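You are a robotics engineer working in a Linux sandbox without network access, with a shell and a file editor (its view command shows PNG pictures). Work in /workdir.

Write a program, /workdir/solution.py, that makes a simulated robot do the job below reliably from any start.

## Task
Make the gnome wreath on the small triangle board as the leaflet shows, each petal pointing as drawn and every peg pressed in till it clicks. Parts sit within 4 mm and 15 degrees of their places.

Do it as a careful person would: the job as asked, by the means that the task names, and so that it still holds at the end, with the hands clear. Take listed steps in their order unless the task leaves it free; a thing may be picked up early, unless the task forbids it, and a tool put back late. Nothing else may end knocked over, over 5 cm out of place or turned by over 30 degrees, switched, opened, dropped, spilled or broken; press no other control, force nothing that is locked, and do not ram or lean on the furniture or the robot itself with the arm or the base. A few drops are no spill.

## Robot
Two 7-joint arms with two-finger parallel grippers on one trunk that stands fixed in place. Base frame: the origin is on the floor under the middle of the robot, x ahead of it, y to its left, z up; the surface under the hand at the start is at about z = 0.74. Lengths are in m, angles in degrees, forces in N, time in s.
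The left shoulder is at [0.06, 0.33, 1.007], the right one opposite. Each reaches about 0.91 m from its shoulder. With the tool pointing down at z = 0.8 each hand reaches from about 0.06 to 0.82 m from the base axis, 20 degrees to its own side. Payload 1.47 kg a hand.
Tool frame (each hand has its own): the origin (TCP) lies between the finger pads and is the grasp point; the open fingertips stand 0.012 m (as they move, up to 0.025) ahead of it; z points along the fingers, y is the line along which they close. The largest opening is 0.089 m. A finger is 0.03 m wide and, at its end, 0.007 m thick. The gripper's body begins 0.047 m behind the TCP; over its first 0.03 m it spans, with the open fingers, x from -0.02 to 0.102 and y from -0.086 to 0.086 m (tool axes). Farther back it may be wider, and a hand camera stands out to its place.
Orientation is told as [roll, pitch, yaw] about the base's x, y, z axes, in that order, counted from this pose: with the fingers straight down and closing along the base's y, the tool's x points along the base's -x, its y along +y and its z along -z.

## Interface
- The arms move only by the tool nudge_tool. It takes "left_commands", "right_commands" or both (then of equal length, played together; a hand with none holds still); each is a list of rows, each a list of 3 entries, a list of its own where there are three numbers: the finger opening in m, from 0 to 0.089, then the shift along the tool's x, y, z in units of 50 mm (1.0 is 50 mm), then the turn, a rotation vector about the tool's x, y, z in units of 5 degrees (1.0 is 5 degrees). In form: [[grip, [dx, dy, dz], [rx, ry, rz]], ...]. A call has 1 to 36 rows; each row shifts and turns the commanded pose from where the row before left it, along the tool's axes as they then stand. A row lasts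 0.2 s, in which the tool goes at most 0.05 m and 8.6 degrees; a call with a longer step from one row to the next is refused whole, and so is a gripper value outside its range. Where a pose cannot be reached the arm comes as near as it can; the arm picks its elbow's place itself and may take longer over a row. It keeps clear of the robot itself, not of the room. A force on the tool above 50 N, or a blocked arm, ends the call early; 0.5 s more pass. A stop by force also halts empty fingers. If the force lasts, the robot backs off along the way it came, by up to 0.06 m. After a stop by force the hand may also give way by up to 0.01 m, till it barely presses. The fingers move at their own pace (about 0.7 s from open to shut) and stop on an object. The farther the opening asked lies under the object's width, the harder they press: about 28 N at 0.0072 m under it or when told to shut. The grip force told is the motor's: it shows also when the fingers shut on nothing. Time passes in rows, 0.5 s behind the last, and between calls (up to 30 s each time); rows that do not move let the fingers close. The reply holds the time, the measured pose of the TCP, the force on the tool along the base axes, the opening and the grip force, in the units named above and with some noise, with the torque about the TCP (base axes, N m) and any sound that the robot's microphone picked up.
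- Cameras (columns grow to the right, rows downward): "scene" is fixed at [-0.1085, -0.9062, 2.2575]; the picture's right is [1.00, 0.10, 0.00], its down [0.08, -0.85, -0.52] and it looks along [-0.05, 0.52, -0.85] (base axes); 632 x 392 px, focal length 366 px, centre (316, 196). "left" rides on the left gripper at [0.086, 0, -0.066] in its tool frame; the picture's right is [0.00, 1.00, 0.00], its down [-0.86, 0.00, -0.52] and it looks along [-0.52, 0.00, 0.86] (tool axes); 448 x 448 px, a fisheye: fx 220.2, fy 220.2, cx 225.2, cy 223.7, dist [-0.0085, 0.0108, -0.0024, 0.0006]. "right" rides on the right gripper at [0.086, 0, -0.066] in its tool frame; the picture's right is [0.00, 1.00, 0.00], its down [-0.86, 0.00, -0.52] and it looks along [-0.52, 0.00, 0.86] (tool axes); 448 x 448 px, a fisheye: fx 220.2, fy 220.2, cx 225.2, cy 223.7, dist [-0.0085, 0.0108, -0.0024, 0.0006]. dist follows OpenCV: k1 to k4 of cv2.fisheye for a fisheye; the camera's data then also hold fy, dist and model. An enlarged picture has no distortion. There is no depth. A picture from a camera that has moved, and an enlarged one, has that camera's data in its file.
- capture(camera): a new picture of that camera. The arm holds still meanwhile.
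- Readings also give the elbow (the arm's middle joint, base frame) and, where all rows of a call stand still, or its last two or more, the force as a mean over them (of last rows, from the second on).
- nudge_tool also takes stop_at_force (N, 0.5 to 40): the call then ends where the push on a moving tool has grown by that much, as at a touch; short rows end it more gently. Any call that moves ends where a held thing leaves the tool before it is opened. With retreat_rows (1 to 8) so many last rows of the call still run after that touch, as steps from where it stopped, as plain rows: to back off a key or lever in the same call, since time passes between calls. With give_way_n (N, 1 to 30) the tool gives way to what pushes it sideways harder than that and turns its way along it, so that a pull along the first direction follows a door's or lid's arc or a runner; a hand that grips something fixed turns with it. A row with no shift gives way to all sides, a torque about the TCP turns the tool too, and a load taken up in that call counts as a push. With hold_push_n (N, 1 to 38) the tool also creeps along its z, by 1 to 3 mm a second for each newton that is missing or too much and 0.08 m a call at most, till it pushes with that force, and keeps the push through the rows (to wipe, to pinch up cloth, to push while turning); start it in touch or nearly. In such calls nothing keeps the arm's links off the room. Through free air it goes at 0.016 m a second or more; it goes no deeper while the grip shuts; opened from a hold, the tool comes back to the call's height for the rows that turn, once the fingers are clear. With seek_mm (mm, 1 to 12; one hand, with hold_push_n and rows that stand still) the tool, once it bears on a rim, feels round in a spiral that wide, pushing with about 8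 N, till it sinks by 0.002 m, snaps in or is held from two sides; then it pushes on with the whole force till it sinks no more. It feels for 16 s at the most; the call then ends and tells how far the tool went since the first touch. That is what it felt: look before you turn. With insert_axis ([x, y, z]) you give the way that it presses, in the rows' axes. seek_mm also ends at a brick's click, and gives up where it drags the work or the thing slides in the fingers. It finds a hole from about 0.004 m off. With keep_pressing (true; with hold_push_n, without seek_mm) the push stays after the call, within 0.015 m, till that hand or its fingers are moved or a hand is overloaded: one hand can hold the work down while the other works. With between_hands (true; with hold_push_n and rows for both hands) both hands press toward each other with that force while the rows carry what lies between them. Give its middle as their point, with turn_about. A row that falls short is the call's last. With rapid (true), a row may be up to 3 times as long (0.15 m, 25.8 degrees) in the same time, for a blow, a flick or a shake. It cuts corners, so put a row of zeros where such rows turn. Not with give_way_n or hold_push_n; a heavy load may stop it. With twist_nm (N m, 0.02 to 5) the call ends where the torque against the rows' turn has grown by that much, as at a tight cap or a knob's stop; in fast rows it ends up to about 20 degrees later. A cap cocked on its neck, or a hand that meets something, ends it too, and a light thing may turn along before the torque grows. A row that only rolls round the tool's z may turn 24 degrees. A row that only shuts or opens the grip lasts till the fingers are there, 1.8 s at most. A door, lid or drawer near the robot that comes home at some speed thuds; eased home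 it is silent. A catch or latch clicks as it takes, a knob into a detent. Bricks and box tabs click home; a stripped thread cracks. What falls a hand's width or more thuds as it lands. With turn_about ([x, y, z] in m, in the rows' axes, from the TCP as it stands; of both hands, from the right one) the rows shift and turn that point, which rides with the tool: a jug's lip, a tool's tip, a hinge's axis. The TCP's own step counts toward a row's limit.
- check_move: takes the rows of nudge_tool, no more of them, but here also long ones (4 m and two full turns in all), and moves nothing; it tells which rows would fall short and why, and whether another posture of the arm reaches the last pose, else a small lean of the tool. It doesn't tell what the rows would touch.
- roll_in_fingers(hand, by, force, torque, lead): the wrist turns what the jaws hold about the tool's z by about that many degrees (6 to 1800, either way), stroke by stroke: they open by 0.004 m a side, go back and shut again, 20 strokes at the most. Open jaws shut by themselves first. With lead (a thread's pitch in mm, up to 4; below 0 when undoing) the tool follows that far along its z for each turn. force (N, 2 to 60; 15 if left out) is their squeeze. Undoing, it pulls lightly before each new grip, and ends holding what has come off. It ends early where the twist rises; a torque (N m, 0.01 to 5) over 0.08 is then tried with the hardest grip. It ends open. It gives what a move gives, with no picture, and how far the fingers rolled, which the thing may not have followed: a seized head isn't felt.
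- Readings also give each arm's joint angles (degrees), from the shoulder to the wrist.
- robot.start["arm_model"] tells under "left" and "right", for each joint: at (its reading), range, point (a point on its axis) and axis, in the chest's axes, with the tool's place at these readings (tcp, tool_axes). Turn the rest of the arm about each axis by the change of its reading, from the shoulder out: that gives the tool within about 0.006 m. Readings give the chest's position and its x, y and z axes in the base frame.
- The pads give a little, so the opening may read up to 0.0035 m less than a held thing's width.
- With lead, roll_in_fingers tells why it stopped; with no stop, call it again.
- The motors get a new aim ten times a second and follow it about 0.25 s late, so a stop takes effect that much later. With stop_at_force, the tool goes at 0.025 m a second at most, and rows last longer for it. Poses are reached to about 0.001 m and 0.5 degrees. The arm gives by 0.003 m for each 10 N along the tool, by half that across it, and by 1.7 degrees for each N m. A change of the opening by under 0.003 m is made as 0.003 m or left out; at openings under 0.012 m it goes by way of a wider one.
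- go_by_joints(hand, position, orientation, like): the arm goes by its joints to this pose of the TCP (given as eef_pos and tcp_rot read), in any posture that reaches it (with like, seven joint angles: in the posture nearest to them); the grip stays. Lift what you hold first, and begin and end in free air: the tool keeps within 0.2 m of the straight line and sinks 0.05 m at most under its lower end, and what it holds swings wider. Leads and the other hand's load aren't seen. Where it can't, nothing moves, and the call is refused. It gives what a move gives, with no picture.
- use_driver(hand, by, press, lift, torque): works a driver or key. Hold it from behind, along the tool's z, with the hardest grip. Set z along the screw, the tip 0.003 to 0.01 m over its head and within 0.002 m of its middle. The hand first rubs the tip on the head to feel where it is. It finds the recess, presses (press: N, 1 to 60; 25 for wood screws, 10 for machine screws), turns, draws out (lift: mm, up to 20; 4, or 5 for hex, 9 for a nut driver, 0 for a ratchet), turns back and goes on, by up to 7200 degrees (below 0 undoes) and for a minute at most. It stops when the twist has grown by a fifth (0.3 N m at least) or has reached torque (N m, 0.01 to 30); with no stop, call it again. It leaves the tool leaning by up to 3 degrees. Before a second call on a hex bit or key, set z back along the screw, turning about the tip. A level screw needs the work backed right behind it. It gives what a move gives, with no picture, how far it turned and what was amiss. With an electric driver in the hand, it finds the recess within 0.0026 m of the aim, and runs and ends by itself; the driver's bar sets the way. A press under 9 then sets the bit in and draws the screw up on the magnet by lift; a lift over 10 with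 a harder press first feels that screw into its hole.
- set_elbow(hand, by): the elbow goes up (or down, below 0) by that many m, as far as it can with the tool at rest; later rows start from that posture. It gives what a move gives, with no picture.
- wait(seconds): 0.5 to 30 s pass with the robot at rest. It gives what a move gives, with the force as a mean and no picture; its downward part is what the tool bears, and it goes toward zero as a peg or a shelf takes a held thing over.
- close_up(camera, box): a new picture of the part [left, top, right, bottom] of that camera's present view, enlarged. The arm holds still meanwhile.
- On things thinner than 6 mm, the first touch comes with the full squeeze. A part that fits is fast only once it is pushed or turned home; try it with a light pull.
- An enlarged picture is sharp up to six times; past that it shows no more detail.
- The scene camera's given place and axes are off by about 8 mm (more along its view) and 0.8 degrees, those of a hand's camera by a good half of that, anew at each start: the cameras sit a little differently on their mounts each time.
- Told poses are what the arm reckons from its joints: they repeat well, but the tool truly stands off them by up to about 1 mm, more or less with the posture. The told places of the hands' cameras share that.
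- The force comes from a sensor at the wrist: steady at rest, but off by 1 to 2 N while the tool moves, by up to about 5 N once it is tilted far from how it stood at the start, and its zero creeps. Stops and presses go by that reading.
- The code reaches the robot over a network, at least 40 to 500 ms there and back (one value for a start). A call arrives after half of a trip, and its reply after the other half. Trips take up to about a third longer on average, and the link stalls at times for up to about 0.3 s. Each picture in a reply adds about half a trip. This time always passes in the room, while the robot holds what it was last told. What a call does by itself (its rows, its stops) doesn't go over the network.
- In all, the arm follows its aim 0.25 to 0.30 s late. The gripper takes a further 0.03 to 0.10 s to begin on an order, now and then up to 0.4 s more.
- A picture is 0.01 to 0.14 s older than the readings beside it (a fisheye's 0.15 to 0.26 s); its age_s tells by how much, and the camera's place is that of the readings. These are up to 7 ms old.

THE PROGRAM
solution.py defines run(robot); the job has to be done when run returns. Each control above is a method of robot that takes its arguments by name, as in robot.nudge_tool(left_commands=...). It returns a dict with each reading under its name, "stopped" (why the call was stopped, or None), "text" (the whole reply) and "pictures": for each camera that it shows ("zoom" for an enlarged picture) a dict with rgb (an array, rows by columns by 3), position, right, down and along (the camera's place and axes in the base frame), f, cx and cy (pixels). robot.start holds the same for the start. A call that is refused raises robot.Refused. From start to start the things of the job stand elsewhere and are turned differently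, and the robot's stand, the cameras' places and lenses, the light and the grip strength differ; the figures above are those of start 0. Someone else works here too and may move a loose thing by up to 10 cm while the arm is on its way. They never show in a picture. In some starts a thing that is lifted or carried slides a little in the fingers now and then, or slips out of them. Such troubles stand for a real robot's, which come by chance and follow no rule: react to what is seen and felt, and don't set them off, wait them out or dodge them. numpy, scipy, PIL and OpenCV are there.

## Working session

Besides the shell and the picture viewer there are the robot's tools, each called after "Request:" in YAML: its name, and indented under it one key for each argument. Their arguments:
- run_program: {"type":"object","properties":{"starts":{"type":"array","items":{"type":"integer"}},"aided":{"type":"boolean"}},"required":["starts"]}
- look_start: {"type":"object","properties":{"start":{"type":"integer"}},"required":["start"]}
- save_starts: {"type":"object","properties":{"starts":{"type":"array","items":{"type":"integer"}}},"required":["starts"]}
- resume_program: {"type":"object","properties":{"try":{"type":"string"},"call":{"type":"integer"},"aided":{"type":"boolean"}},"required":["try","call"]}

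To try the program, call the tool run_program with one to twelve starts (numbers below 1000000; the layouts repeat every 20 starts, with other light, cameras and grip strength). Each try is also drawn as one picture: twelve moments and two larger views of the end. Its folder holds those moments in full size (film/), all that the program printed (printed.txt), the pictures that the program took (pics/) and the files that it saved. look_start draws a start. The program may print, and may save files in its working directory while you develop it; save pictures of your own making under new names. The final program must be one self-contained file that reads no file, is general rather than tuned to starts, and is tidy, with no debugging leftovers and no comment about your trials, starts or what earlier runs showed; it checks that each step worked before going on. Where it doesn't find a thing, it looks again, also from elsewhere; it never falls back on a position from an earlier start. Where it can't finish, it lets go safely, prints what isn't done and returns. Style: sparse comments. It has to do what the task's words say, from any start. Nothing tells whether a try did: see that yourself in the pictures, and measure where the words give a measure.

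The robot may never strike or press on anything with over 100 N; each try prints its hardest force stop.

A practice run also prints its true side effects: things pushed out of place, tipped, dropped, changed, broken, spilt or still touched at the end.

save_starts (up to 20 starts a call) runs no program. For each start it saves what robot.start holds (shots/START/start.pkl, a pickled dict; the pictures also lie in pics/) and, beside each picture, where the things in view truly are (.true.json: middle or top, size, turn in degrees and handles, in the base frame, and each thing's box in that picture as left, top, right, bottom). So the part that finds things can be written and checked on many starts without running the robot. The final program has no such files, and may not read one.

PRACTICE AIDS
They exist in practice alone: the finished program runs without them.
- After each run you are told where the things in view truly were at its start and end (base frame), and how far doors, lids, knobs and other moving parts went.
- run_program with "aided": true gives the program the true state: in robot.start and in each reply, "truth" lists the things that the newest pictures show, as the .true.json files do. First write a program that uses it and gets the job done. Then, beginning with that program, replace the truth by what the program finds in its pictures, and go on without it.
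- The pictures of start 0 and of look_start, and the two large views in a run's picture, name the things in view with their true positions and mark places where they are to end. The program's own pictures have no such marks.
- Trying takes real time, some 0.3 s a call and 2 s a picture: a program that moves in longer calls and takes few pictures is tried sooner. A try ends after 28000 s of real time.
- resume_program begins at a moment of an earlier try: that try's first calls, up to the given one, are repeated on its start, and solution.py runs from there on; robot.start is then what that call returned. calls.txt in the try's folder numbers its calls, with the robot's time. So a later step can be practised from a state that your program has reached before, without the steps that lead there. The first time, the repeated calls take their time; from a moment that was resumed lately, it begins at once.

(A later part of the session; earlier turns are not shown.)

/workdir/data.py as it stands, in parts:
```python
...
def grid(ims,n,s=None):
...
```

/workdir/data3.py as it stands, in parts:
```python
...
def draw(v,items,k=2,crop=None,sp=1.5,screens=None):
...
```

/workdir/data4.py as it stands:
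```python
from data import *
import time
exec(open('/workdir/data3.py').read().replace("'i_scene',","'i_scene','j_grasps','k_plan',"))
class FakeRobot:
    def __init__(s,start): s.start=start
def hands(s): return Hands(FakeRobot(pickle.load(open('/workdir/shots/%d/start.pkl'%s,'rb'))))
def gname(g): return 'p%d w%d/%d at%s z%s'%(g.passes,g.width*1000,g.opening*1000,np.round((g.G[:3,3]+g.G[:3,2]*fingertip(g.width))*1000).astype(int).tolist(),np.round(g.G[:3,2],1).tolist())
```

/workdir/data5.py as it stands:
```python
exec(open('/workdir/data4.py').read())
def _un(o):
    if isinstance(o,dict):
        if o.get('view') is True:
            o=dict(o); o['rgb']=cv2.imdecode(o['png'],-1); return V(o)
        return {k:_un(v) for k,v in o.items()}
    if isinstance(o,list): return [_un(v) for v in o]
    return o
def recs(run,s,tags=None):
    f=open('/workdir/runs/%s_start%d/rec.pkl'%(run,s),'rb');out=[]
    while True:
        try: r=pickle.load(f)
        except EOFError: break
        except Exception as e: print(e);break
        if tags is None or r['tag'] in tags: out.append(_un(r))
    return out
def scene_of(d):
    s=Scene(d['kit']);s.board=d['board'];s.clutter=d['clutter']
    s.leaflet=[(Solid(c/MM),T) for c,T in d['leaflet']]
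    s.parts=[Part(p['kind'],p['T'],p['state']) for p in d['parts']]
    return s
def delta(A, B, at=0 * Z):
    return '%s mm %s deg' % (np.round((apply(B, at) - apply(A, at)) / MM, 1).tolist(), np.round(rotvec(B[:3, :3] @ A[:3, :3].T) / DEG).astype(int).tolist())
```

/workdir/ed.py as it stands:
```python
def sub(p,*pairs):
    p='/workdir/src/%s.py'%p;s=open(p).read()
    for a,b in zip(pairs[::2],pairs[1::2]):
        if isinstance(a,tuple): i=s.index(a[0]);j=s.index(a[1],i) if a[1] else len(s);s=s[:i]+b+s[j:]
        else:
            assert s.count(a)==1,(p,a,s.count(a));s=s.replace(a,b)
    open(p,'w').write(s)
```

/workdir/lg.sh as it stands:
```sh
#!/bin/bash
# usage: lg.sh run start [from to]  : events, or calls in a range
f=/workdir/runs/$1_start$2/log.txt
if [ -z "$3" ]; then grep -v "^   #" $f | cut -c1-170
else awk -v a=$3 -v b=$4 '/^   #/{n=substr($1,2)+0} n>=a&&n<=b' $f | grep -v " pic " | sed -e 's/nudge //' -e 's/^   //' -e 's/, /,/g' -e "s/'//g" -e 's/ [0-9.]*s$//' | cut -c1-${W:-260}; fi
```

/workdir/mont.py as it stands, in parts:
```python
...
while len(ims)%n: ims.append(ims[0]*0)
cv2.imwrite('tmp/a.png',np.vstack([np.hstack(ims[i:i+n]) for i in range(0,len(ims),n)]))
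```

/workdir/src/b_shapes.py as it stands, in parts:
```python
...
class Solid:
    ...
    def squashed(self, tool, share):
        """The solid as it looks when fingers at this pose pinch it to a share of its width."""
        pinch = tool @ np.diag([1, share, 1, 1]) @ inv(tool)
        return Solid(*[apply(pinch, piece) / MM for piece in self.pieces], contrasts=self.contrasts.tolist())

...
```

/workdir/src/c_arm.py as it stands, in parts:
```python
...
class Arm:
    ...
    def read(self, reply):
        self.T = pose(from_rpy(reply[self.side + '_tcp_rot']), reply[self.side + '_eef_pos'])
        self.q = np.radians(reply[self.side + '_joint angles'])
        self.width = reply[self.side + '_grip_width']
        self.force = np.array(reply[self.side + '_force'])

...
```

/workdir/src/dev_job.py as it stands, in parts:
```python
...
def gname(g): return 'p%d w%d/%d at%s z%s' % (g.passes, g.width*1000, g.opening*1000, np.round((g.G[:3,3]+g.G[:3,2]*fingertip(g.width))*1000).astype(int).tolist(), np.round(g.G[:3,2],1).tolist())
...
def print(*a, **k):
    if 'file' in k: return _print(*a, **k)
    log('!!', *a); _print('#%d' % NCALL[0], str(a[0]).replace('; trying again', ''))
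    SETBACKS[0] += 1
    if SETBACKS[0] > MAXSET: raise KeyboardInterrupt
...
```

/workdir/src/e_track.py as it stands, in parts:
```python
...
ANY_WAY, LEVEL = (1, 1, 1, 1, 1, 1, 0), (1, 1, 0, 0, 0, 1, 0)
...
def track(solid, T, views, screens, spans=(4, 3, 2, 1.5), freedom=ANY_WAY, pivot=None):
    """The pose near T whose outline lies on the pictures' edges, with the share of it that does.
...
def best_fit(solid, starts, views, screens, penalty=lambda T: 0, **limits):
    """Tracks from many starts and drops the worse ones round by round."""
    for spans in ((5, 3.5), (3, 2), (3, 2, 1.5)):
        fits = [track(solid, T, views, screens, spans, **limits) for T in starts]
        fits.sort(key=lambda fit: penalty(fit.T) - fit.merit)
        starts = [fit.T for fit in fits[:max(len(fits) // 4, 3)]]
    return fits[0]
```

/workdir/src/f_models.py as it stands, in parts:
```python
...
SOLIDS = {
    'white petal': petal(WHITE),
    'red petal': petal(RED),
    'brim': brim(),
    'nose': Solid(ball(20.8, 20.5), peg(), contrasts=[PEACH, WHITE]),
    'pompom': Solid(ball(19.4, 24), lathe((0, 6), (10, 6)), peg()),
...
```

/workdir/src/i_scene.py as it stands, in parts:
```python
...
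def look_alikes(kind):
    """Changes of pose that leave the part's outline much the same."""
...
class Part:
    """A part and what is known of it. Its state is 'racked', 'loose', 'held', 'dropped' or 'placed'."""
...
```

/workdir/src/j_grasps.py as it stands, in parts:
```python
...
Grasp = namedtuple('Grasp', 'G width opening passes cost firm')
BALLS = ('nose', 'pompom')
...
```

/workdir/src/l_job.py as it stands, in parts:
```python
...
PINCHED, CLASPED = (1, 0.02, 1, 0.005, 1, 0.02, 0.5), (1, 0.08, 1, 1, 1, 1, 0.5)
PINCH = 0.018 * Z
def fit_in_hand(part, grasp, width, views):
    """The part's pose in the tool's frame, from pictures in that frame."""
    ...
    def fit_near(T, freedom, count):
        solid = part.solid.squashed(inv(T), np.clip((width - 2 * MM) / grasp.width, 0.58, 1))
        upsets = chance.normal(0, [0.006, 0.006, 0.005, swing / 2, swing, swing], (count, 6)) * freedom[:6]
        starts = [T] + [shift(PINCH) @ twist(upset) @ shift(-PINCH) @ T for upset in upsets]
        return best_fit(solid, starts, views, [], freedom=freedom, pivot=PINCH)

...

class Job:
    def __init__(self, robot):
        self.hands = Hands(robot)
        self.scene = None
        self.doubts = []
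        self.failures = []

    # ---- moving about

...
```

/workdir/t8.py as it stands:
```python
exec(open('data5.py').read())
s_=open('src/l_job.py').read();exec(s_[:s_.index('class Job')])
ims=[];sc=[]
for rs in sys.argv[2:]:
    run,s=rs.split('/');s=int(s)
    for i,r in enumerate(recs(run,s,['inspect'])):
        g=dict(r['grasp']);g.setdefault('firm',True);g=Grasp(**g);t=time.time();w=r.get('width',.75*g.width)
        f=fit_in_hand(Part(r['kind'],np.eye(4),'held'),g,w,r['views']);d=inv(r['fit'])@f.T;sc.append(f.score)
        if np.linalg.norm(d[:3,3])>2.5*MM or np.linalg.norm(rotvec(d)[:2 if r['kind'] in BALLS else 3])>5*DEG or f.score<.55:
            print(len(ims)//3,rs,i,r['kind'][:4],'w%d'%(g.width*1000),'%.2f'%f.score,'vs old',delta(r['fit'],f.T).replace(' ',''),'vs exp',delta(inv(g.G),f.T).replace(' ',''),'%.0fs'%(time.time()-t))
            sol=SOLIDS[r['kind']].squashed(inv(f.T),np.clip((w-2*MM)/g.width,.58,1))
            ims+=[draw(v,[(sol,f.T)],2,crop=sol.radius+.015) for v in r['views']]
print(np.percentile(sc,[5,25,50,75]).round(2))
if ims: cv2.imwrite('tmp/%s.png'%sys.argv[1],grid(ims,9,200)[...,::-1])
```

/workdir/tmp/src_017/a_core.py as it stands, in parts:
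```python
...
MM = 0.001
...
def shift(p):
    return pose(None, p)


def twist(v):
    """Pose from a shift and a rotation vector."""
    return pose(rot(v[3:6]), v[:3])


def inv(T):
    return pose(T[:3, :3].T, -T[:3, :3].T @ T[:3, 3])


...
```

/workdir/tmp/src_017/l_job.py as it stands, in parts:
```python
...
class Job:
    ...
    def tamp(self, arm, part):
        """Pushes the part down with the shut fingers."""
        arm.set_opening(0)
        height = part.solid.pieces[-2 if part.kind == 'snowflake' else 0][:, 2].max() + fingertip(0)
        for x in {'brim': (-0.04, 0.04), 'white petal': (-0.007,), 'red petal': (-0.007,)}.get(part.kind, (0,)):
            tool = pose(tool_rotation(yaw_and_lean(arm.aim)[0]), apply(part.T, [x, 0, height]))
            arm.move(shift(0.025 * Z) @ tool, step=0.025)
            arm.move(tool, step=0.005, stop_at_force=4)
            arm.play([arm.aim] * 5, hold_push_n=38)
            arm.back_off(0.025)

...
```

```bash
cd /workdir && export OMP_NUM_THREADS=1 OPENBLAS_NUM_THREADS=1 && cat > t9.py <<'E'
exec(open('data5.py').read())
s_=open('src/l_job.py').read();exec(s_[:s_.index('class Job')])
ims=[]
for run,s,i in (('017',4,16),('018',10,8),('018',19,13)):
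    r=recs(run,s,['inspect'])[i]
    g=dict(r['grasp']);g.setdefault('firm',True);g=Grasp(**g)
    print(run,s,gname(g),np.round(inv(g.G),3)[:3].tolist())
    for share in (1,.9,.8,.7):
        T=inv(g.G);solid=SOLIDS['snowflake'].squashed(inv(T),share)
        chance=np.random.default_rng(0);swing=.012/solid.radius
        ups=chance.normal(0,[0.006, 0.006, 0.005, swing / 2, swing, swing], (50, 6))*PINCHED[:6]
        f=best_fit(solid,[T]+[shift(PINCH) @ twist(u) @ shift(-PINCH) @ T for u in ups],r['views'],[],freedom=PINCHED,pivot=PINCH)
        f0=track(solid,T,r['views'],[],freedom=PINCHED,pivot=PINCH)
        print(share,'%.2f %.1f'%(f.score,f.merit),delta(T,f.T),' | %.2f %.1f'%(f0.score,f0.merit),delta(T,f0.T))
        if share==1: ims+=[draw(v,[(solid,f.T)],2,crop=solid.radius+.015) for v in r['views']]
cv2.imwrite('tmp/a.png',grid(ims,3,420)[...,::-1])
E
timeout 500 python t9.py
```

```text
017 4 p0 w14/30 at[0, 0, 6] z[0.0, 0.0, -1.0] [[0.0, -1.0, 0.0, -0.0], [-1.0, 0.0, 0.0, 0.0], [0.0, 0.0, -1.0, 0.031]]
1 0.73 56.5 [-1.3, -0.0, 0.4] mm [0, 1, 0] deg  | 0.72 55.4 [-1.2, -0.0, 0.4] mm [0, 1, 0] deg
0.9 0.73 55.4 [-1.2, -0.0, 0.4] mm [0, 1, 0] deg  | 0.72 54.7 [-1.2, -0.0, 0.4] mm [0, 1, 0] deg
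0.8 0.72 54.5 [-1.1, -0.0, 0.3] mm [0, 0, 0] deg  | 0.72 54.3 [-1.1, -0.0, 0.3] mm [0, 0, 0] deg
0.7 0.67 48.0 [-1.2, 0.1, 0.4] mm [0, 0, 0] deg  | 0.67 47.5 [-1.1, -0.0, 0.4] mm [0, 0, 0] deg
018 10 p0 w14/30 at[0, 0, 5] z[0.0, 0.0, -1.0] [[0.0, -1.0, 0.0, -0.0], [-1.0, 0.0, 0.0, 0.0], [0.0, 0.0, -1.0, 0.03]]
1 0.79 60.5 [-0.3, 0.2, 0.3] mm [0, 1, 1] deg  | 0.78 59.9 [-0.2, 0.0, 0.3] mm [0, 1, 0] deg
0.9 0.58 68.0 [1.1, 0.1, 0.8] mm [0, -9, 0] deg  | 0.70 51.5 [-0.3, 0.0, 0.3] mm [0, 1, 0] deg
0.8 0.57 62.3 [1.3, 0.1, 0.9] mm [0, -9, 0] deg  | 0.69 49.9 [-0.4, 0.0, 0.3] mm [0, 1, 0] deg
0.7 0.57 57.9 [1.3, -0.1, 0.8] mm [0, -10, 1] deg  | 0.66 45.4 [-0.4, -0.0, 0.3] mm [0, 1, 0] deg
018 19 p0 w14/30 at[0, 0, 5] z[0.0, 0.0, -1.0] [[0.866, 0.5, 0.0, 0.0], [0.5, -0.866, 0.0, -0.0], [0.0, 0.0, -1.0, 0.03]]
1 0.75 61.8 [-0.8, 0.3, 1.2] mm [0, 1, -1] deg  | 0.73 60.4 [-0.6, 0.0, 1.3] mm [0, 1, 0] deg
0.9 0.54 60.9 [10.5, 0.2, 1.4] mm [0, -7, 0] deg  | 0.67 54.5 [-0.6, 0.0, 1.1] mm [0, 0, 0] deg
0.8 0.55 59.8 [10.2, 0.2, 1.4] mm [0, -7, 0] deg  | 0.54 41.1 [-0.6, 0.0, 0.1] mm [0, -2, 0] deg
0.7 0.53 53.7 [7.7, 0.2, 1.1] mm [0, -7, 0] deg  | 0.57 40.7 [-0.9, 0.0, -0.5] mm [0, -3, 0] deg
```

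View /workdir/tmp/a.png

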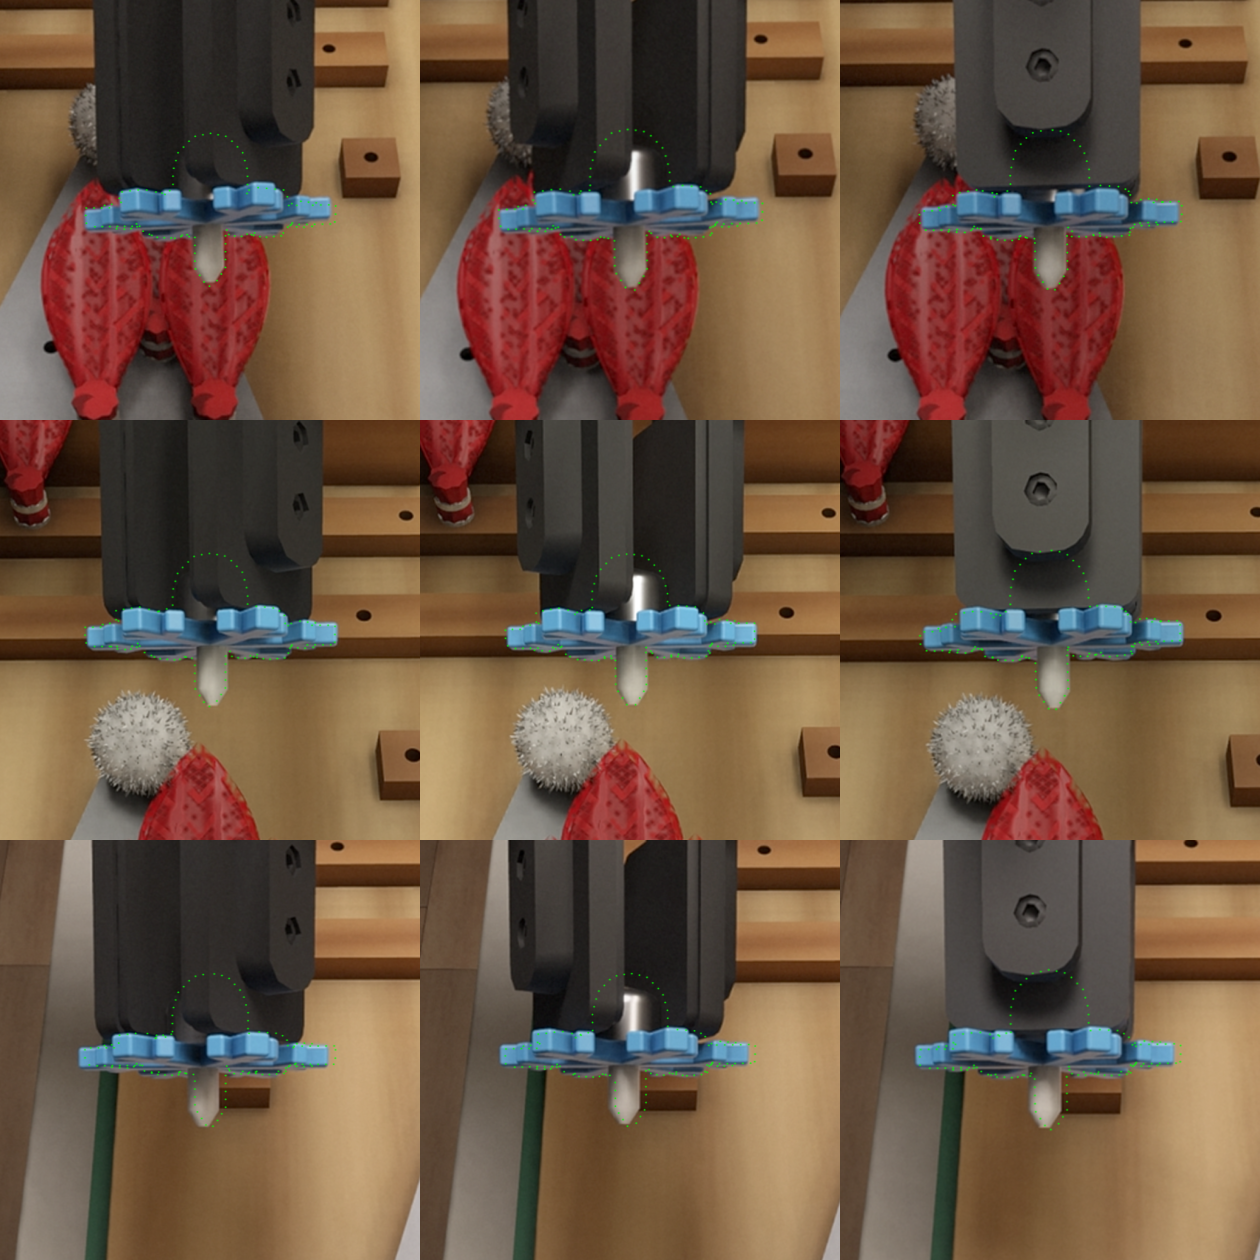

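```bash
cd /workdir && export OMP_NUM_THREADS=1 OPENBLAS_NUM_THREADS=1 && cat > e1.py <<'E'
from ed import sub
sub('e_track',"freedom=ANY_WAY, pivot=None):","freedom=ANY_WAY, pivot=None, chance=0.2):",
 "(matches - 0.2).sum()","(matches - chance).sum()",
 """    Two more unknowns are fitted: the sway, a sideways error of the camera's place, and how far
    blur makes the outline swell.
""","""    Its merit counts the matches beyond those expected by chance. Two more unknowns are fitted: the
    sway, a sideways error of the camera's place, and how far blur makes the outline swell.
""")
sub('l_job',"""        solid = part.solid.squashed(inv(T), np.clip((width - 2 * MM) / grasp.width, 0.58, 1))
""","""        solid = part.solid.squashed(inv(T), share)
""","""    chance, swing = np.random.default_rng(0), 0.012 / part.solid.radius
""","""    chance, swing = np.random.default_rng(0), 0.012 / part.solid.radius
    share = 1 if part.kind == 'snowflake' else np.clip((width - 2 * MM) / grasp.width, 0.58, 1)
""","pivot=PINCH)","pivot=PINCH, chance=0.33)")
E
python e1.py; cat > t9.py <<'E'
exec(open('data5.py').read())
s_=open('src/l_job.py').read();exec(s_[:s_.index('class Job')])
ims=[]
for run,s,ii in (('017',1,[19]),('017',4,[5,9,10,11,12,13,14,15]),('018',10,[7]),('018',19,[12])):
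  rs=recs(run,s,['inspect'])
  for i in ii:
    r=rs[i]
    g=dict(r['grasp']);g.setdefault('firm',True);g=Grasp(**g);w=r['width'];t=time.time()
    f=fit_in_hand(Part(r['kind'],np.eye(4),'held'),g,w,r['views'])
    print(run,s,i,'%.2f %.1f'%(f.score,f.merit),'exp axis',inv(g.G)[:3,2].round(2),'fit',f.T[:3,2].round(2),'old',r['fit'][:3,2].round(2),'%.0fs'%(time.time()-t))
    sol=SOLIDS[r['kind']].squashed(inv(f.T),np.clip((w-2*MM)/g.width,.58,1))
    ims+=[draw(v,[(sol,f.T)],2,crop=sol.radius+.015) for v in r['views']]
cv2.imwrite('tmp/a.png',grid(ims,6,280)[...,::-1])
E
timeout 500 python t9.py
```

```text
017 1 19 0.72 27.0 exp axis [ 0.  0. -1.] fit [-0.02 -0.   -1.  ] old [-0.04  0.01 -1.  ] 3s
017 4 5 0.72 23.9 exp axis [-0.97  0.    0.26] fit [-0.99 -0.01  0.16] old [-0.99  0.04  0.16] 2s
017 4 9 0.73 24.7 exp axis [-0.98  0.08  0.18] fit [-0.98  0.06  0.18] old [-0.98  0.08  0.18] 2s
017 4 10 0.57 14.0 exp axis [ 0.97  0.   -0.26] fit [ 0.92  0.   -0.39] old [ 0.92 -0.03 -0.39] 2s
017 4 11 0.57 14.0 exp axis [ 0.92 -0.03 -0.39] fit [ 0.94 -0.03 -0.34] old [ 0.92 -0.04 -0.38] 2s
017 4 12 0.69 20.1 exp axis [-0.58  0.41  0.71] fit [-0.56  0.4   0.72] old [-0.62  0.39  0.68] 2s
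017 4 13 0.56 12.9 exp axis [ 0.82 -0.57 -0.  ] fit [ 0.81 -0.57 -0.15] old [ 0.4  -0.49 -0.77] 2s
017 4 14 0.58 16.3 exp axis [-0.87  0.    0.5 ] fit [-0.58  0.1   0.8 ] old [-0.6  0.1  0.8] 2s
017 4 15 0.75 29.0 exp axis [ 0.26  0.   -0.97] fit [-0.05  0.13 -0.99] old [-0.07  0.11 -0.99] 2s
018 10 7 0.75 28.5 exp axis [ 0.  0. -1.] fit [-0. -0. -1.] old [-0.  0. -1.] 2s
018 19 12 0.73 27.7 exp axis [ 0.  0. -1.] fit [ 0. -0. -1.] old [-0.04  0.03 -1.  ] 2s
```

View /workdir/tmp/a.png

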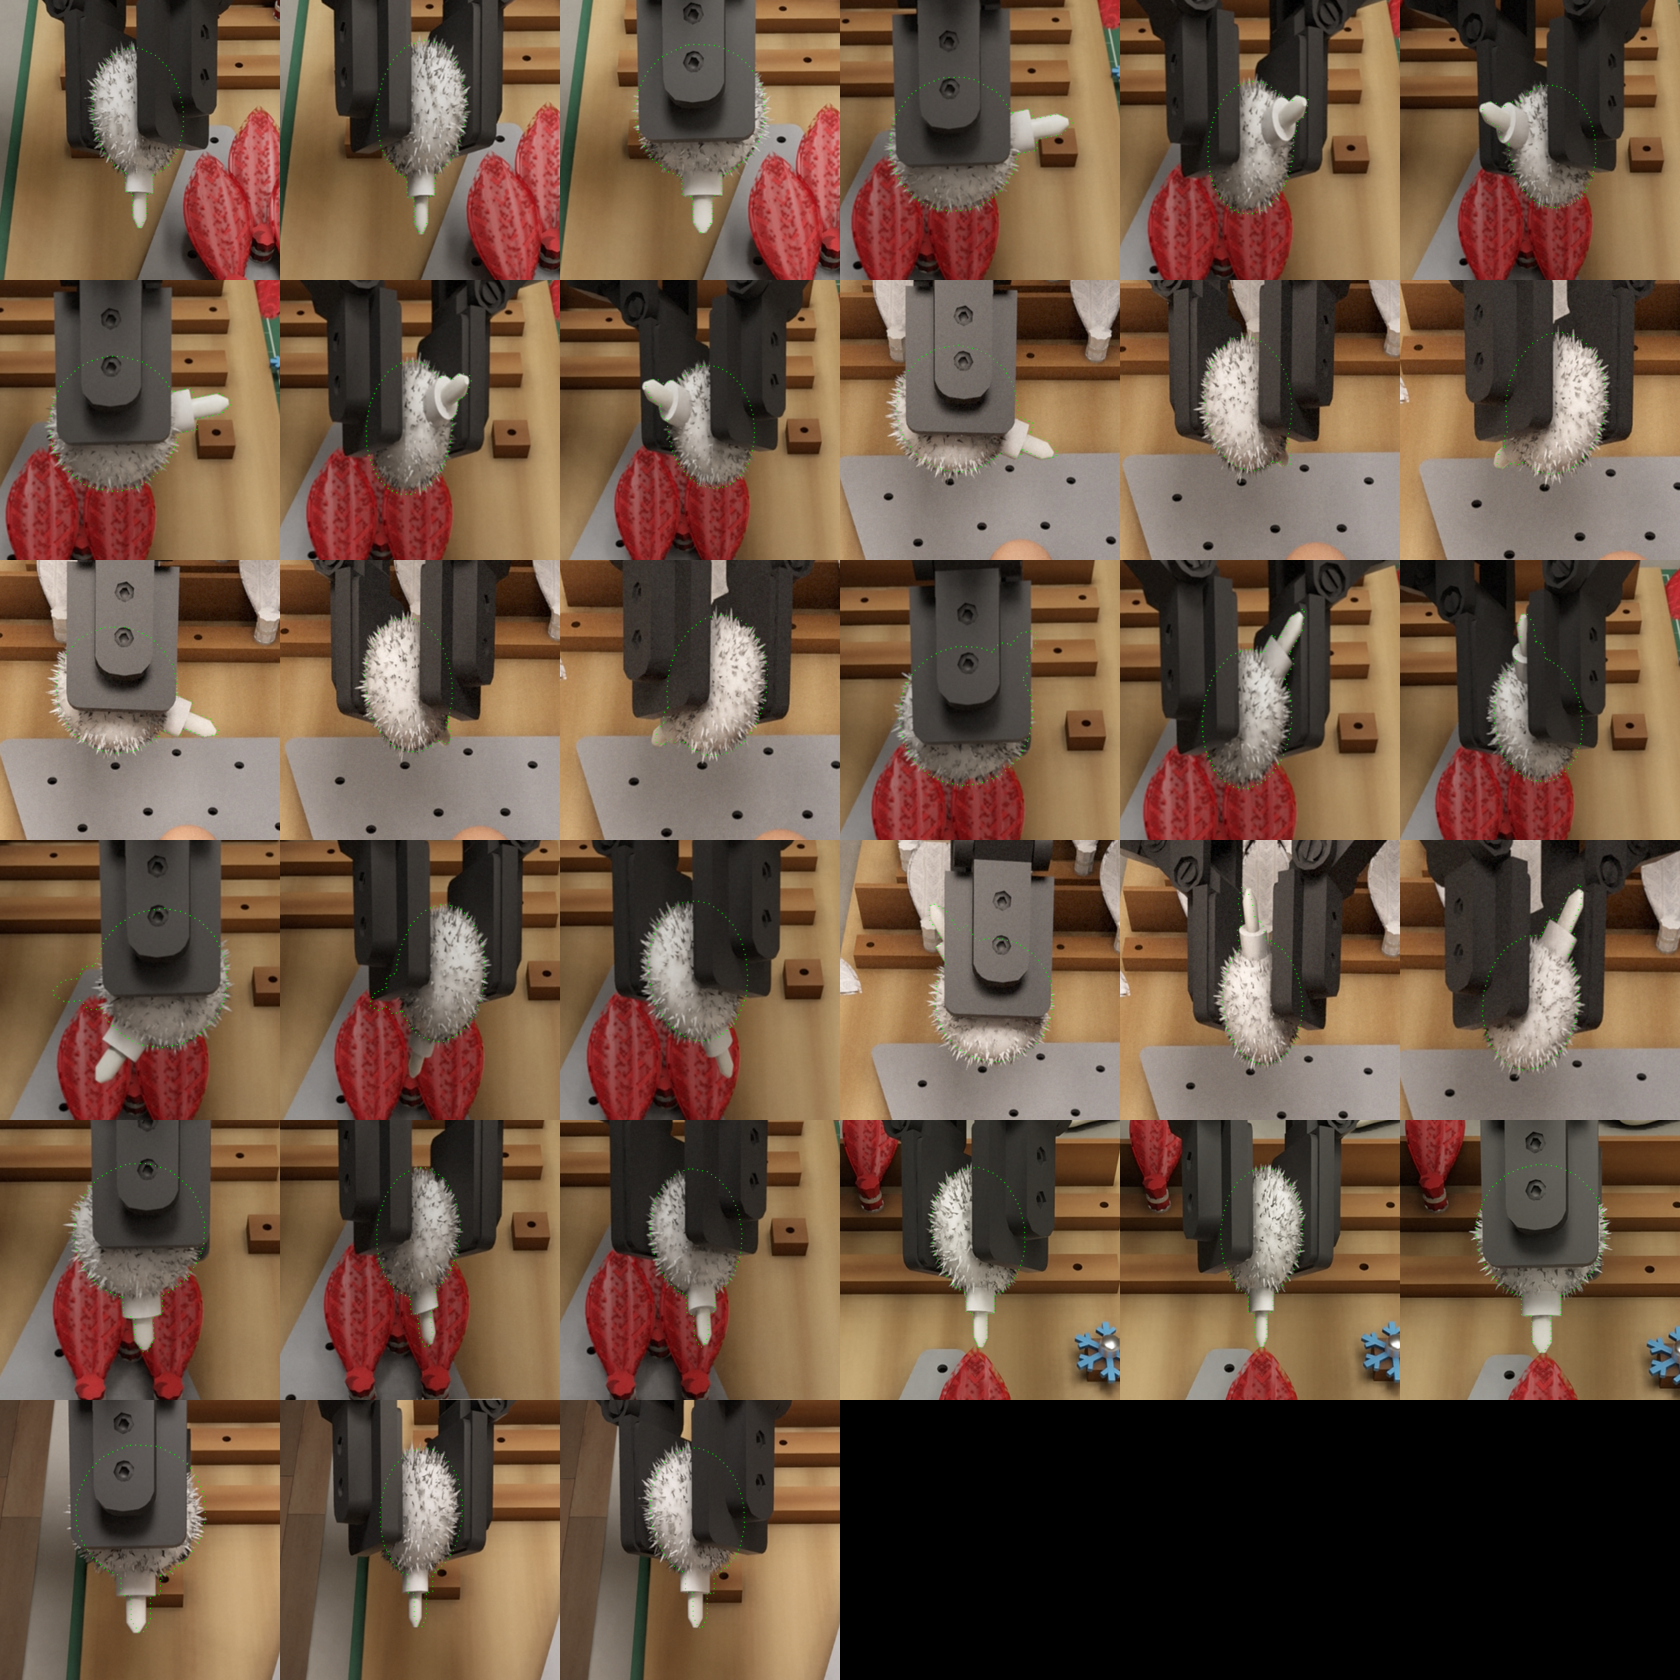

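```bash
cd /workdir && export OMP_NUM_THREADS=1 OPENBLAS_NUM_THREADS=1 && cat > e1.py <<'E'
from ed import sub
sub('l_job',("    if part.kind in BALLS:\n        other = fit_near","\n\nclass Job"),"""    if part.kind in BALLS or fit.score < 0.6:
        changes = look_alikes(part.kind)
        others = [fit_near(fit.T @ change, CLASPED, 130 // len(changes) if k else 80) for k, change in enumerate(changes)]
        other = max(others, key=lambda other: other.merit)
        if other.merit > fit.merit + (0.5 if part.kind in BALLS else 0.25 * abs(fit.merit)):
            return other
    return fit
""")
E
python e1.py; timeout 250 python t9.py & (sed -i 's/np.clip((w-2\*MM)\/g.width,.58,1))/1 if r["kind"]=="snowflake" else np.clip((w-2*MM)\/g.width,.58,1))/' t8.py; timeout 500 python t8.py b 018/19 018/10 017/18 017/0 017/12); wait
```

```text
017 1 19 0.72 27.0 exp axis [ 0.  0. -1.] fit [-0.02 -0.   -1.  ] old [-0.04  0.01 -1.  ] 9s
017 4 5 0.72 23.6 exp axis [-0.97  0.    0.26] fit [-0.99 -0.03  0.16] old [-0.99  0.04  0.16] 9s
017 4 9 0.73 24.7 exp axis [-0.98  0.08  0.18] fit [-0.98  0.06  0.18] old [-0.98  0.08  0.18] 9s
017 4 10 0.57 14.0 exp axis [ 0.97  0.   -0.26] fit [ 0.92  0.   -0.39] old [ 0.92 -0.03 -0.39] 9s
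017 4 11 0.57 14.0 exp axis [ 0.92 -0.03 -0.39] fit [ 0.94 -0.03 -0.34] old [ 0.92 -0.04 -0.38] 9s
017 4 12 0.69 20.2 exp axis [-0.58  0.41  0.71] fit [-0.57  0.41  0.72] old [-0.62  0.39  0.68] 10s
017 4 13 0.70 25.2 exp axis [ 0.82 -0.57 -0.  ] fit [ 0.57  0.06 -0.82] old [ 0.4  -0.49 -0.77] 10s
017 4 14 0.60 17.0 exp axis [-0.87  0.    0.5 ] fit [-0.55  0.27  0.79] old [-0.6  0.1  0.8] 11s
017 4 15 0.77 29.4 exp axis [ 0.26  0.   -0.97] fit [-0.04  0.26 -0.97] old [-0.07  0.11 -0.99] 10s
018 10 7 0.75 28.5 exp axis [ 0.  0. -1.] fit [-0. -0. -1.] old [-0.  0. -1.] 10s
018 19 12 0.73 27.7 exp axis [ 0.  0. -1.] fit [ 0. -0. -1.] old [-0.04  0.03 -1.  ] 9s
0 018/19 1 brim w31 0.66 vs old [-1.4,1.8,0.5]mm[-4,-4,22]deg vs exp [-1.3,-0.0,7.6]mm[0,0,0]deg 1s
1 018/19 2 brim w31 0.66 vs old [1.2,-18.4,22.8]mm[-88,0,-2]deg vs exp [1.9,-18.4,25.8]mm[-88,0,-1]deg 4s
2 018/19 4 brim w31 0.55 vs old [-0.8,-2.1,0.6]mm[5,0,0]deg vs exp [-19.0,0.2,0.4]mm[0,0,0]deg 4s
3 018/19 13 snow w14 0.75 vs old [0.8,0.3,-0.3]mm[0,9,-1]deg vs exp [-0.8,0.3,1.2]mm[0,1,-1]deg 2s
4 018/10 1 nose w41 0.87 vs old [-3.9,-15.1,-2.7]mm[-18,-3,46]deg vs exp [-2.0,-14.7,-2.1]mm[-21,-1,38]deg 9s
5 017/18 5 red  w17 0.66 vs old [8.0,0.8,21.5]mm[-166,-2,67]deg vs exp [7.4,0.8,22.7]mm[-166,-2,67]deg 4s
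6 017/18 6 red  w11 0.62 vs old [0.2,4.3,0.2]mm[1,0,-1]deg vs exp [0.8,-0.1,-0.4]mm[0,1,0]deg 1s
7 017/18 7 red  w17 0.68 vs old [-10.3,1.5,-21.6]mm[-161,-2,76]deg vs exp [-8.0,1.5,-17.0]mm[-163,-1,73]deg 4s
8 017/18 8 red  w17 0.68 vs old [-10.7,0.0,-21.1]mm[-163,1,76]deg vs exp [-10.2,0.1,-21.5]mm[-163,1,76]deg 4s
9 017/18 9 red  w17 0.68 vs old [-11.0,1.5,-21.4]mm[-161,-2,75]deg vs exp [-10.5,1.5,-21.2]mm[-160,-3,75]deg 4s
10 017/18 10 red  w17 0.68 vs old [-11.0,1.5,-21.5]mm[-161,-2,75]deg vs exp [-10.9,1.6,-21.6]mm[-161,-2,75]deg 4s
11 017/18 11 red  w17 0.69 vs old [-11.8,1.7,-20.9]mm[-160,-3,74]deg vs exp [-11.4,1.6,-21.3]mm[-160,-3,74]deg 4s
12 017/18 15 red  w11 0.61 vs old [2.4,-0.2,2.3]mm[0,3,0]deg vs exp [2.0,-0.3,2.3]mm[0,4,0]deg 1s
13 017/0 5 red  w43 0.43 vs old [-95.3,1.4,-64.8]mm[63,-140,-89]deg vs exp [-112.6,-9.4,-15.0]mm[-31,103,96]deg 3s
14 017/0 6 red  w17 0.72 vs old [0.0,-0.1,2.7]mm[0,-2,0]deg vs exp [0.7,-0.1,2.9]mm[0,-4,0]deg 1s
15 017/0 7 red  w17 0.44 vs old [0.1,-2.6,0.1]mm[1,0,-2]deg vs exp [-3.6,1.1,2.5]mm[-3,-5,-3]deg 3s
16 017/12 3 red  w17 0.60 vs old [4.1,0.1,2.8]mm[0,0,0]deg vs exp [2.3,0.1,0.3]mm[0,-1,0]deg 1s
17 017/12 4 red  w17 0.61 vs old [3.2,-0.1,0.4]mm[0,1,0]deg vs exp [2.5,-0.1,2.0]mm[0,0,0]deg 1s
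18 017/12 6 red  w17 0.63 vs old [3.1,0.1,0.7]mm[0,1,0]deg vs exp [3.1,0.1,0.9]mm[0,1,0]deg 1s
19 017/12 7 red  w17 0.63 vs old [3.4,0.1,0.7]mm[0,1,0]deg vs exp [3.5,0.1,0.4]mm[0,1,0]deg 1s
20 017/12 8 red  w11 0.64 vs old [1.2,3.3,0.1]mm[2,0,-3]deg vs exp [-1.5,-0.2,1.6]mm[0,-2,0]deg 1s
21 017/12 9 red  w6 0.58 vs old [-0.5,-0.4,0.1]mm[-8,0,1]deg vs exp [-1.7,-0.4,-1.7]mm[-8,4,1]deg 4s
22 017/12 11 red  w17 0.63 vs old [-2.5,-0.1,0.2]mm[0,-1,0]deg vs exp [0.9,-0.1,-0.6]mm[0,-1,0]deg 1s
[0.56 0.63 0.68 0.73]
```

```bash
cd /workdir && ./lg.sh 018 19 | head -90 | cut -c1-130; grep -n "PRESS" -A14 runs/018_start10/log.txt | grep -v " pic " | head -5
```

```text
STOCK 15 20 [] [ 0.5406 -0.0527  0.7622] [('red petal', [0.42, 0.32, 0.78]), ('white petal', [0.57, 0.46, 0.77]), ('white petal', 
=== FILL brim [0.0, 0.0, 0.0]
PICK brim racked [0.596 0.218 0.775] left p0 w31/47 at[0, 0, 11] z[0.0, 0.0, -1.0] tilt 0 skew 0
LAST 0.70 [-0.5, 0.3, -0.0] mm [0, 0, 0] deg
INSPECT 0.54 w19.5 [-0.6, 0.0, 0.7] mm [0, 0, 0] deg
PRESS left tilt 0 goal [ 0.5405 -0.0527  0.7984]
BOARD 0.83 [0.3, 0.3, -0.0] mm [0, 0, 0] deg
!! the brim didn't find its hole; trying again
INSPECT 0.32 w32.0 [0.1, -1.8, 7.1] mm [4, 4, -23] deg
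SETDOWN left brim
LOOKFOR brim [0.768 0.396 0.77 ] 1
EXAMINE brim [0.768 0.396 0.77 ] False [0.0, 0.0, 0.0] mm [0, 0, 0] deg
EXAMINE brim [0.737 0.397 0.771] True [0.1, -8.7, -0.3] mm [-1, -1, 0] deg
PICK brim loose [0.737 0.397 0.771] left p1 w31/47 at[-65, 0, 24] z[0.0, 0.0, 1.0] tilt 2 skew 0
LAST 0.71 [0.3, 2.2, 0.0] mm [0, 0, 0] deg
INSPECT 0.37 w21.6 [0.7, -0.0, 3.0] mm [0, -1, 0] deg
SETDOWN left brim
EXAMINE brim [0.661 0.011 0.766] True [17.1, -2.1, -24.6] mm [0, 88, 0] deg
PICK brim loose [0.661 0.011 0.766] left p1 w35/51 at[0, -7, 18] z[-0.0, -1.0, 0.0] tilt 1 skew 0
LAST 0.76 [0.5, -0.2, -0.0] mm [0, 0, 0] deg
INSPECT 0.52 w21.1 [-2.4, 0.0, 0.8] mm [0, 0, 0] deg
HANDOVER from left p0 w31/47 at[-35, 0, 11] z[0.0, 0.0, -1.0] tilts 44 44
INSPECT 0.50 w20.0 [-18.2, 2.3, -0.3] mm [-5, 0, 0] deg
PRESS right tilt 5 goal [ 0.5281 -0.047   0.7978]
BOARD 0.85 [-1.4, 1.6, -0.0] mm [0, 0, 0] deg
!! the right hand met something on its way in; trying again
INSPECT 0.52 w32.0 [-1.0, -2.1, 5.0] mm [4, -3, 0] deg
PRESS right tilt 3 goal [ 0.5257 -0.0448  0.8019]
BOARD 0.85 [0.0, 0.1, -0.0] mm [0, 0, 0] deg
=== FILL nose [0.0, -43.0, 0.0]
PICK nose racked [0.435 0.218 0.778] left p0 w41/57 at[0, 0, 10] z[0.0, 0.0, -1.0] tilt 0 skew 0
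LAST 0.87 [0.7, 0.5, 0.0] mm [0, 0, 1] deg
INSPECT 0.74 w24.8 [-0.8, 1.9, 0.6] mm [2, 1, -4] deg
PRESS left tilt 1 goal [ 0.5461 -0.0883  0.7976]
BOARD 0.87 [-0.3, 0.4, -0.0] mm [0, 0, 0] deg
=== FILL red petal [23.0, 75.0, 0.0]
PICK red petal racked [0.541 0.323 0.782] left p0 w17/33 at[-5, 0, 6] z[0.0, 0.0, -1.0] tilt 0 skew 0
LAST 0.67 [0.6, 0.4, -0.0] mm [0, 0, 0] deg
INSPECT 0.63 w14.7 [-0.7, 0.0, 0.9] mm [0, -4, 0] deg
PRESS left tilt 3 goal [0.5661 0.0285 0.7942]
BOARD 0.83 [0.1, -0.3, -0.0] mm [0, 0, 0] deg
=== FILL red petal [0.0, 35.0, 0.0]
PICK red petal racked [0.421 0.322 0.782] left p0 w25/41 at[2, 0, 6] z[0.0, 0.0, -1.0] tilt 0 skew 0
LAST 0.74 [0.1, 0.5, -0.0] mm [0, 0, 0] deg
!! the red petal slipped out; trying again
LOOKFOR red petal [0.421 0.288 0.76 ] 1
EXAMINE red petal [0.421 0.288 0.76 ] False [0.0, 0.0, 0.0] mm [0, 0, 0] deg
PICK red petal racked [0.481 0.323 0.782] left p0 w25/41 at[2, 0, 6] z[0.0, 0.0, -1.0] tilt 0 skew 0
LAST 0.68 [-0.1, 0.8, -0.0] mm [0, 0, 0] deg
INSPECT 0.65 w20.8 [-0.6, 0.0, 1.6] mm [0, -4, 0] deg
PRESS left tilt 4 goal [ 0.544  -0.0049  0.7946]
BOARD 0.82 [-0.2, 0.3, -0.0] mm [0, 0, 0] deg
TAMP red petal
LAST 0.62 [-1.4, -0.0, 0.0] mm [0, 0, -1] deg
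=== FILL red petal [46.0, 35.0, 0.0]
EXAMINE red petal [0.42  0.344 0.766] True [0.2, 0.3, -1.6] mm [0, 0, 0] deg
PICK red petal loose [0.42  0.344 0.766] left p0 w17/33 at[2, 0, 8] z[0.6, 0.0, -0.8] tilt 23 skew 0
LAST 0.68 [0.1, 0.9, -0.0] mm [0, 0, 0] deg
INSPECT 0.52 w14.7 [-0.9, -0.0, -3.2] mm [0, 2, 0] deg
HANDOVER from left p1 w11/27 at[45, -9, 32] z[-0.5, -0.9, -0.2] tilts 49 49
INSPECT 0.63 w4.0 [0.2, -0.2, 0.4] mm [0, -2, 0] deg
HANDOVER from right p0 w25/41 at[2, 0, 6] z[0.0, 0.0, -1.0] tilts 38 38
INSPECT 0.65 w21.6 [3.5, 0.0, 2.9] mm [0, 0, 0] deg
PRESS left tilt 0 goal [ 0.5895 -0.0038  0.7966]
BOARD 0.77 [-0.5, -0.3, -0.0] mm [0, 0, 0] deg
TAMP red petal
LAST 0.52 [-1.8, -0.5, -0.0] mm [0, 0, -5] deg
=== FILL pompom [0.0, 182.0, 0.0]
PICK pompom racked [0.431 0.141 0.779] left p0 w38/54 at[0, 0, 14] z[0.0, 0.0, -1.0] tilt 0 skew 0
LAST 0.71 [-0.1, -1.0, -0.0] mm [0, 0, -2] deg
INSPECT 0.66 w21.1 [-0.6, 2.0, 0.3] mm [2, 2, -1] deg
PRESS left tilt 2 goal [0.5467 0.1355 0.8   ]
BOARD 0.80 [-0.4, 0.1, -0.0] mm [0, 0, 0] deg
=== FILL snowflake [0.0, 0.0, 35.0]
EXAMINE snowflake [0.726 0.186 0.755] True [0.0, -0.2, 1.1] mm [1, 0, 0] deg
PICK snowflake loose [0.726 0.186 0.755] left p0 w14/30 at[0, 0, 5] z[0.0, 0.0, -1.0] tilt 0 skew 0
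LAST 0.83 [0.3, -0.4, -0.0] mm [0, 0, 0] deg
INSPECT 0.57 w13.6 [-1.5, 0.0, 1.5] mm [0, -8, 0] deg
PRESS left tilt 8 goal [ 0.5399 -0.0466  0.8286]
BOARD 0.80 [-2.3, -0.5, -0.0] mm [0, 0, -1] deg
!! The wreath is done.
125:PRESS left tilt 0 goal [ 0.3891 -0.1031  0.7976]
126-   #120 211.8 nudge l 11  [0.3894, -0.1035, 0.8969] [0.0, -0.1, -180.0] F [0.1, 0.0, 0.1] w 0.0192 q [21, 21, 35, 105, -14, 57, 62] e 1.264    4.7s
128-BOARD 0.86 [-0.7, -0.5, -0.0] mm [0, 0, 0] deg
129-   #122 213.2 nudge l 3  [0.3876, -0.1042, 0.8359] [0.0, -0.1, -180.0] F [0.3, -0.1, 0.3] w 0.0192 q [23, 26, 32, 108, -18, 49, 65] e 1.2492    1.9s
130-   #123 214.8 nudge l 5 {'stop_at_force': 8} [0.3884, -0.1035, 0.8114] [0.1, 0.1, 179.8] F [-0.1, 0.0, -0.1] w 0.0317 q [24, 29, 31, 109, -20, 46, 66] e 1.2408    2.4s
```

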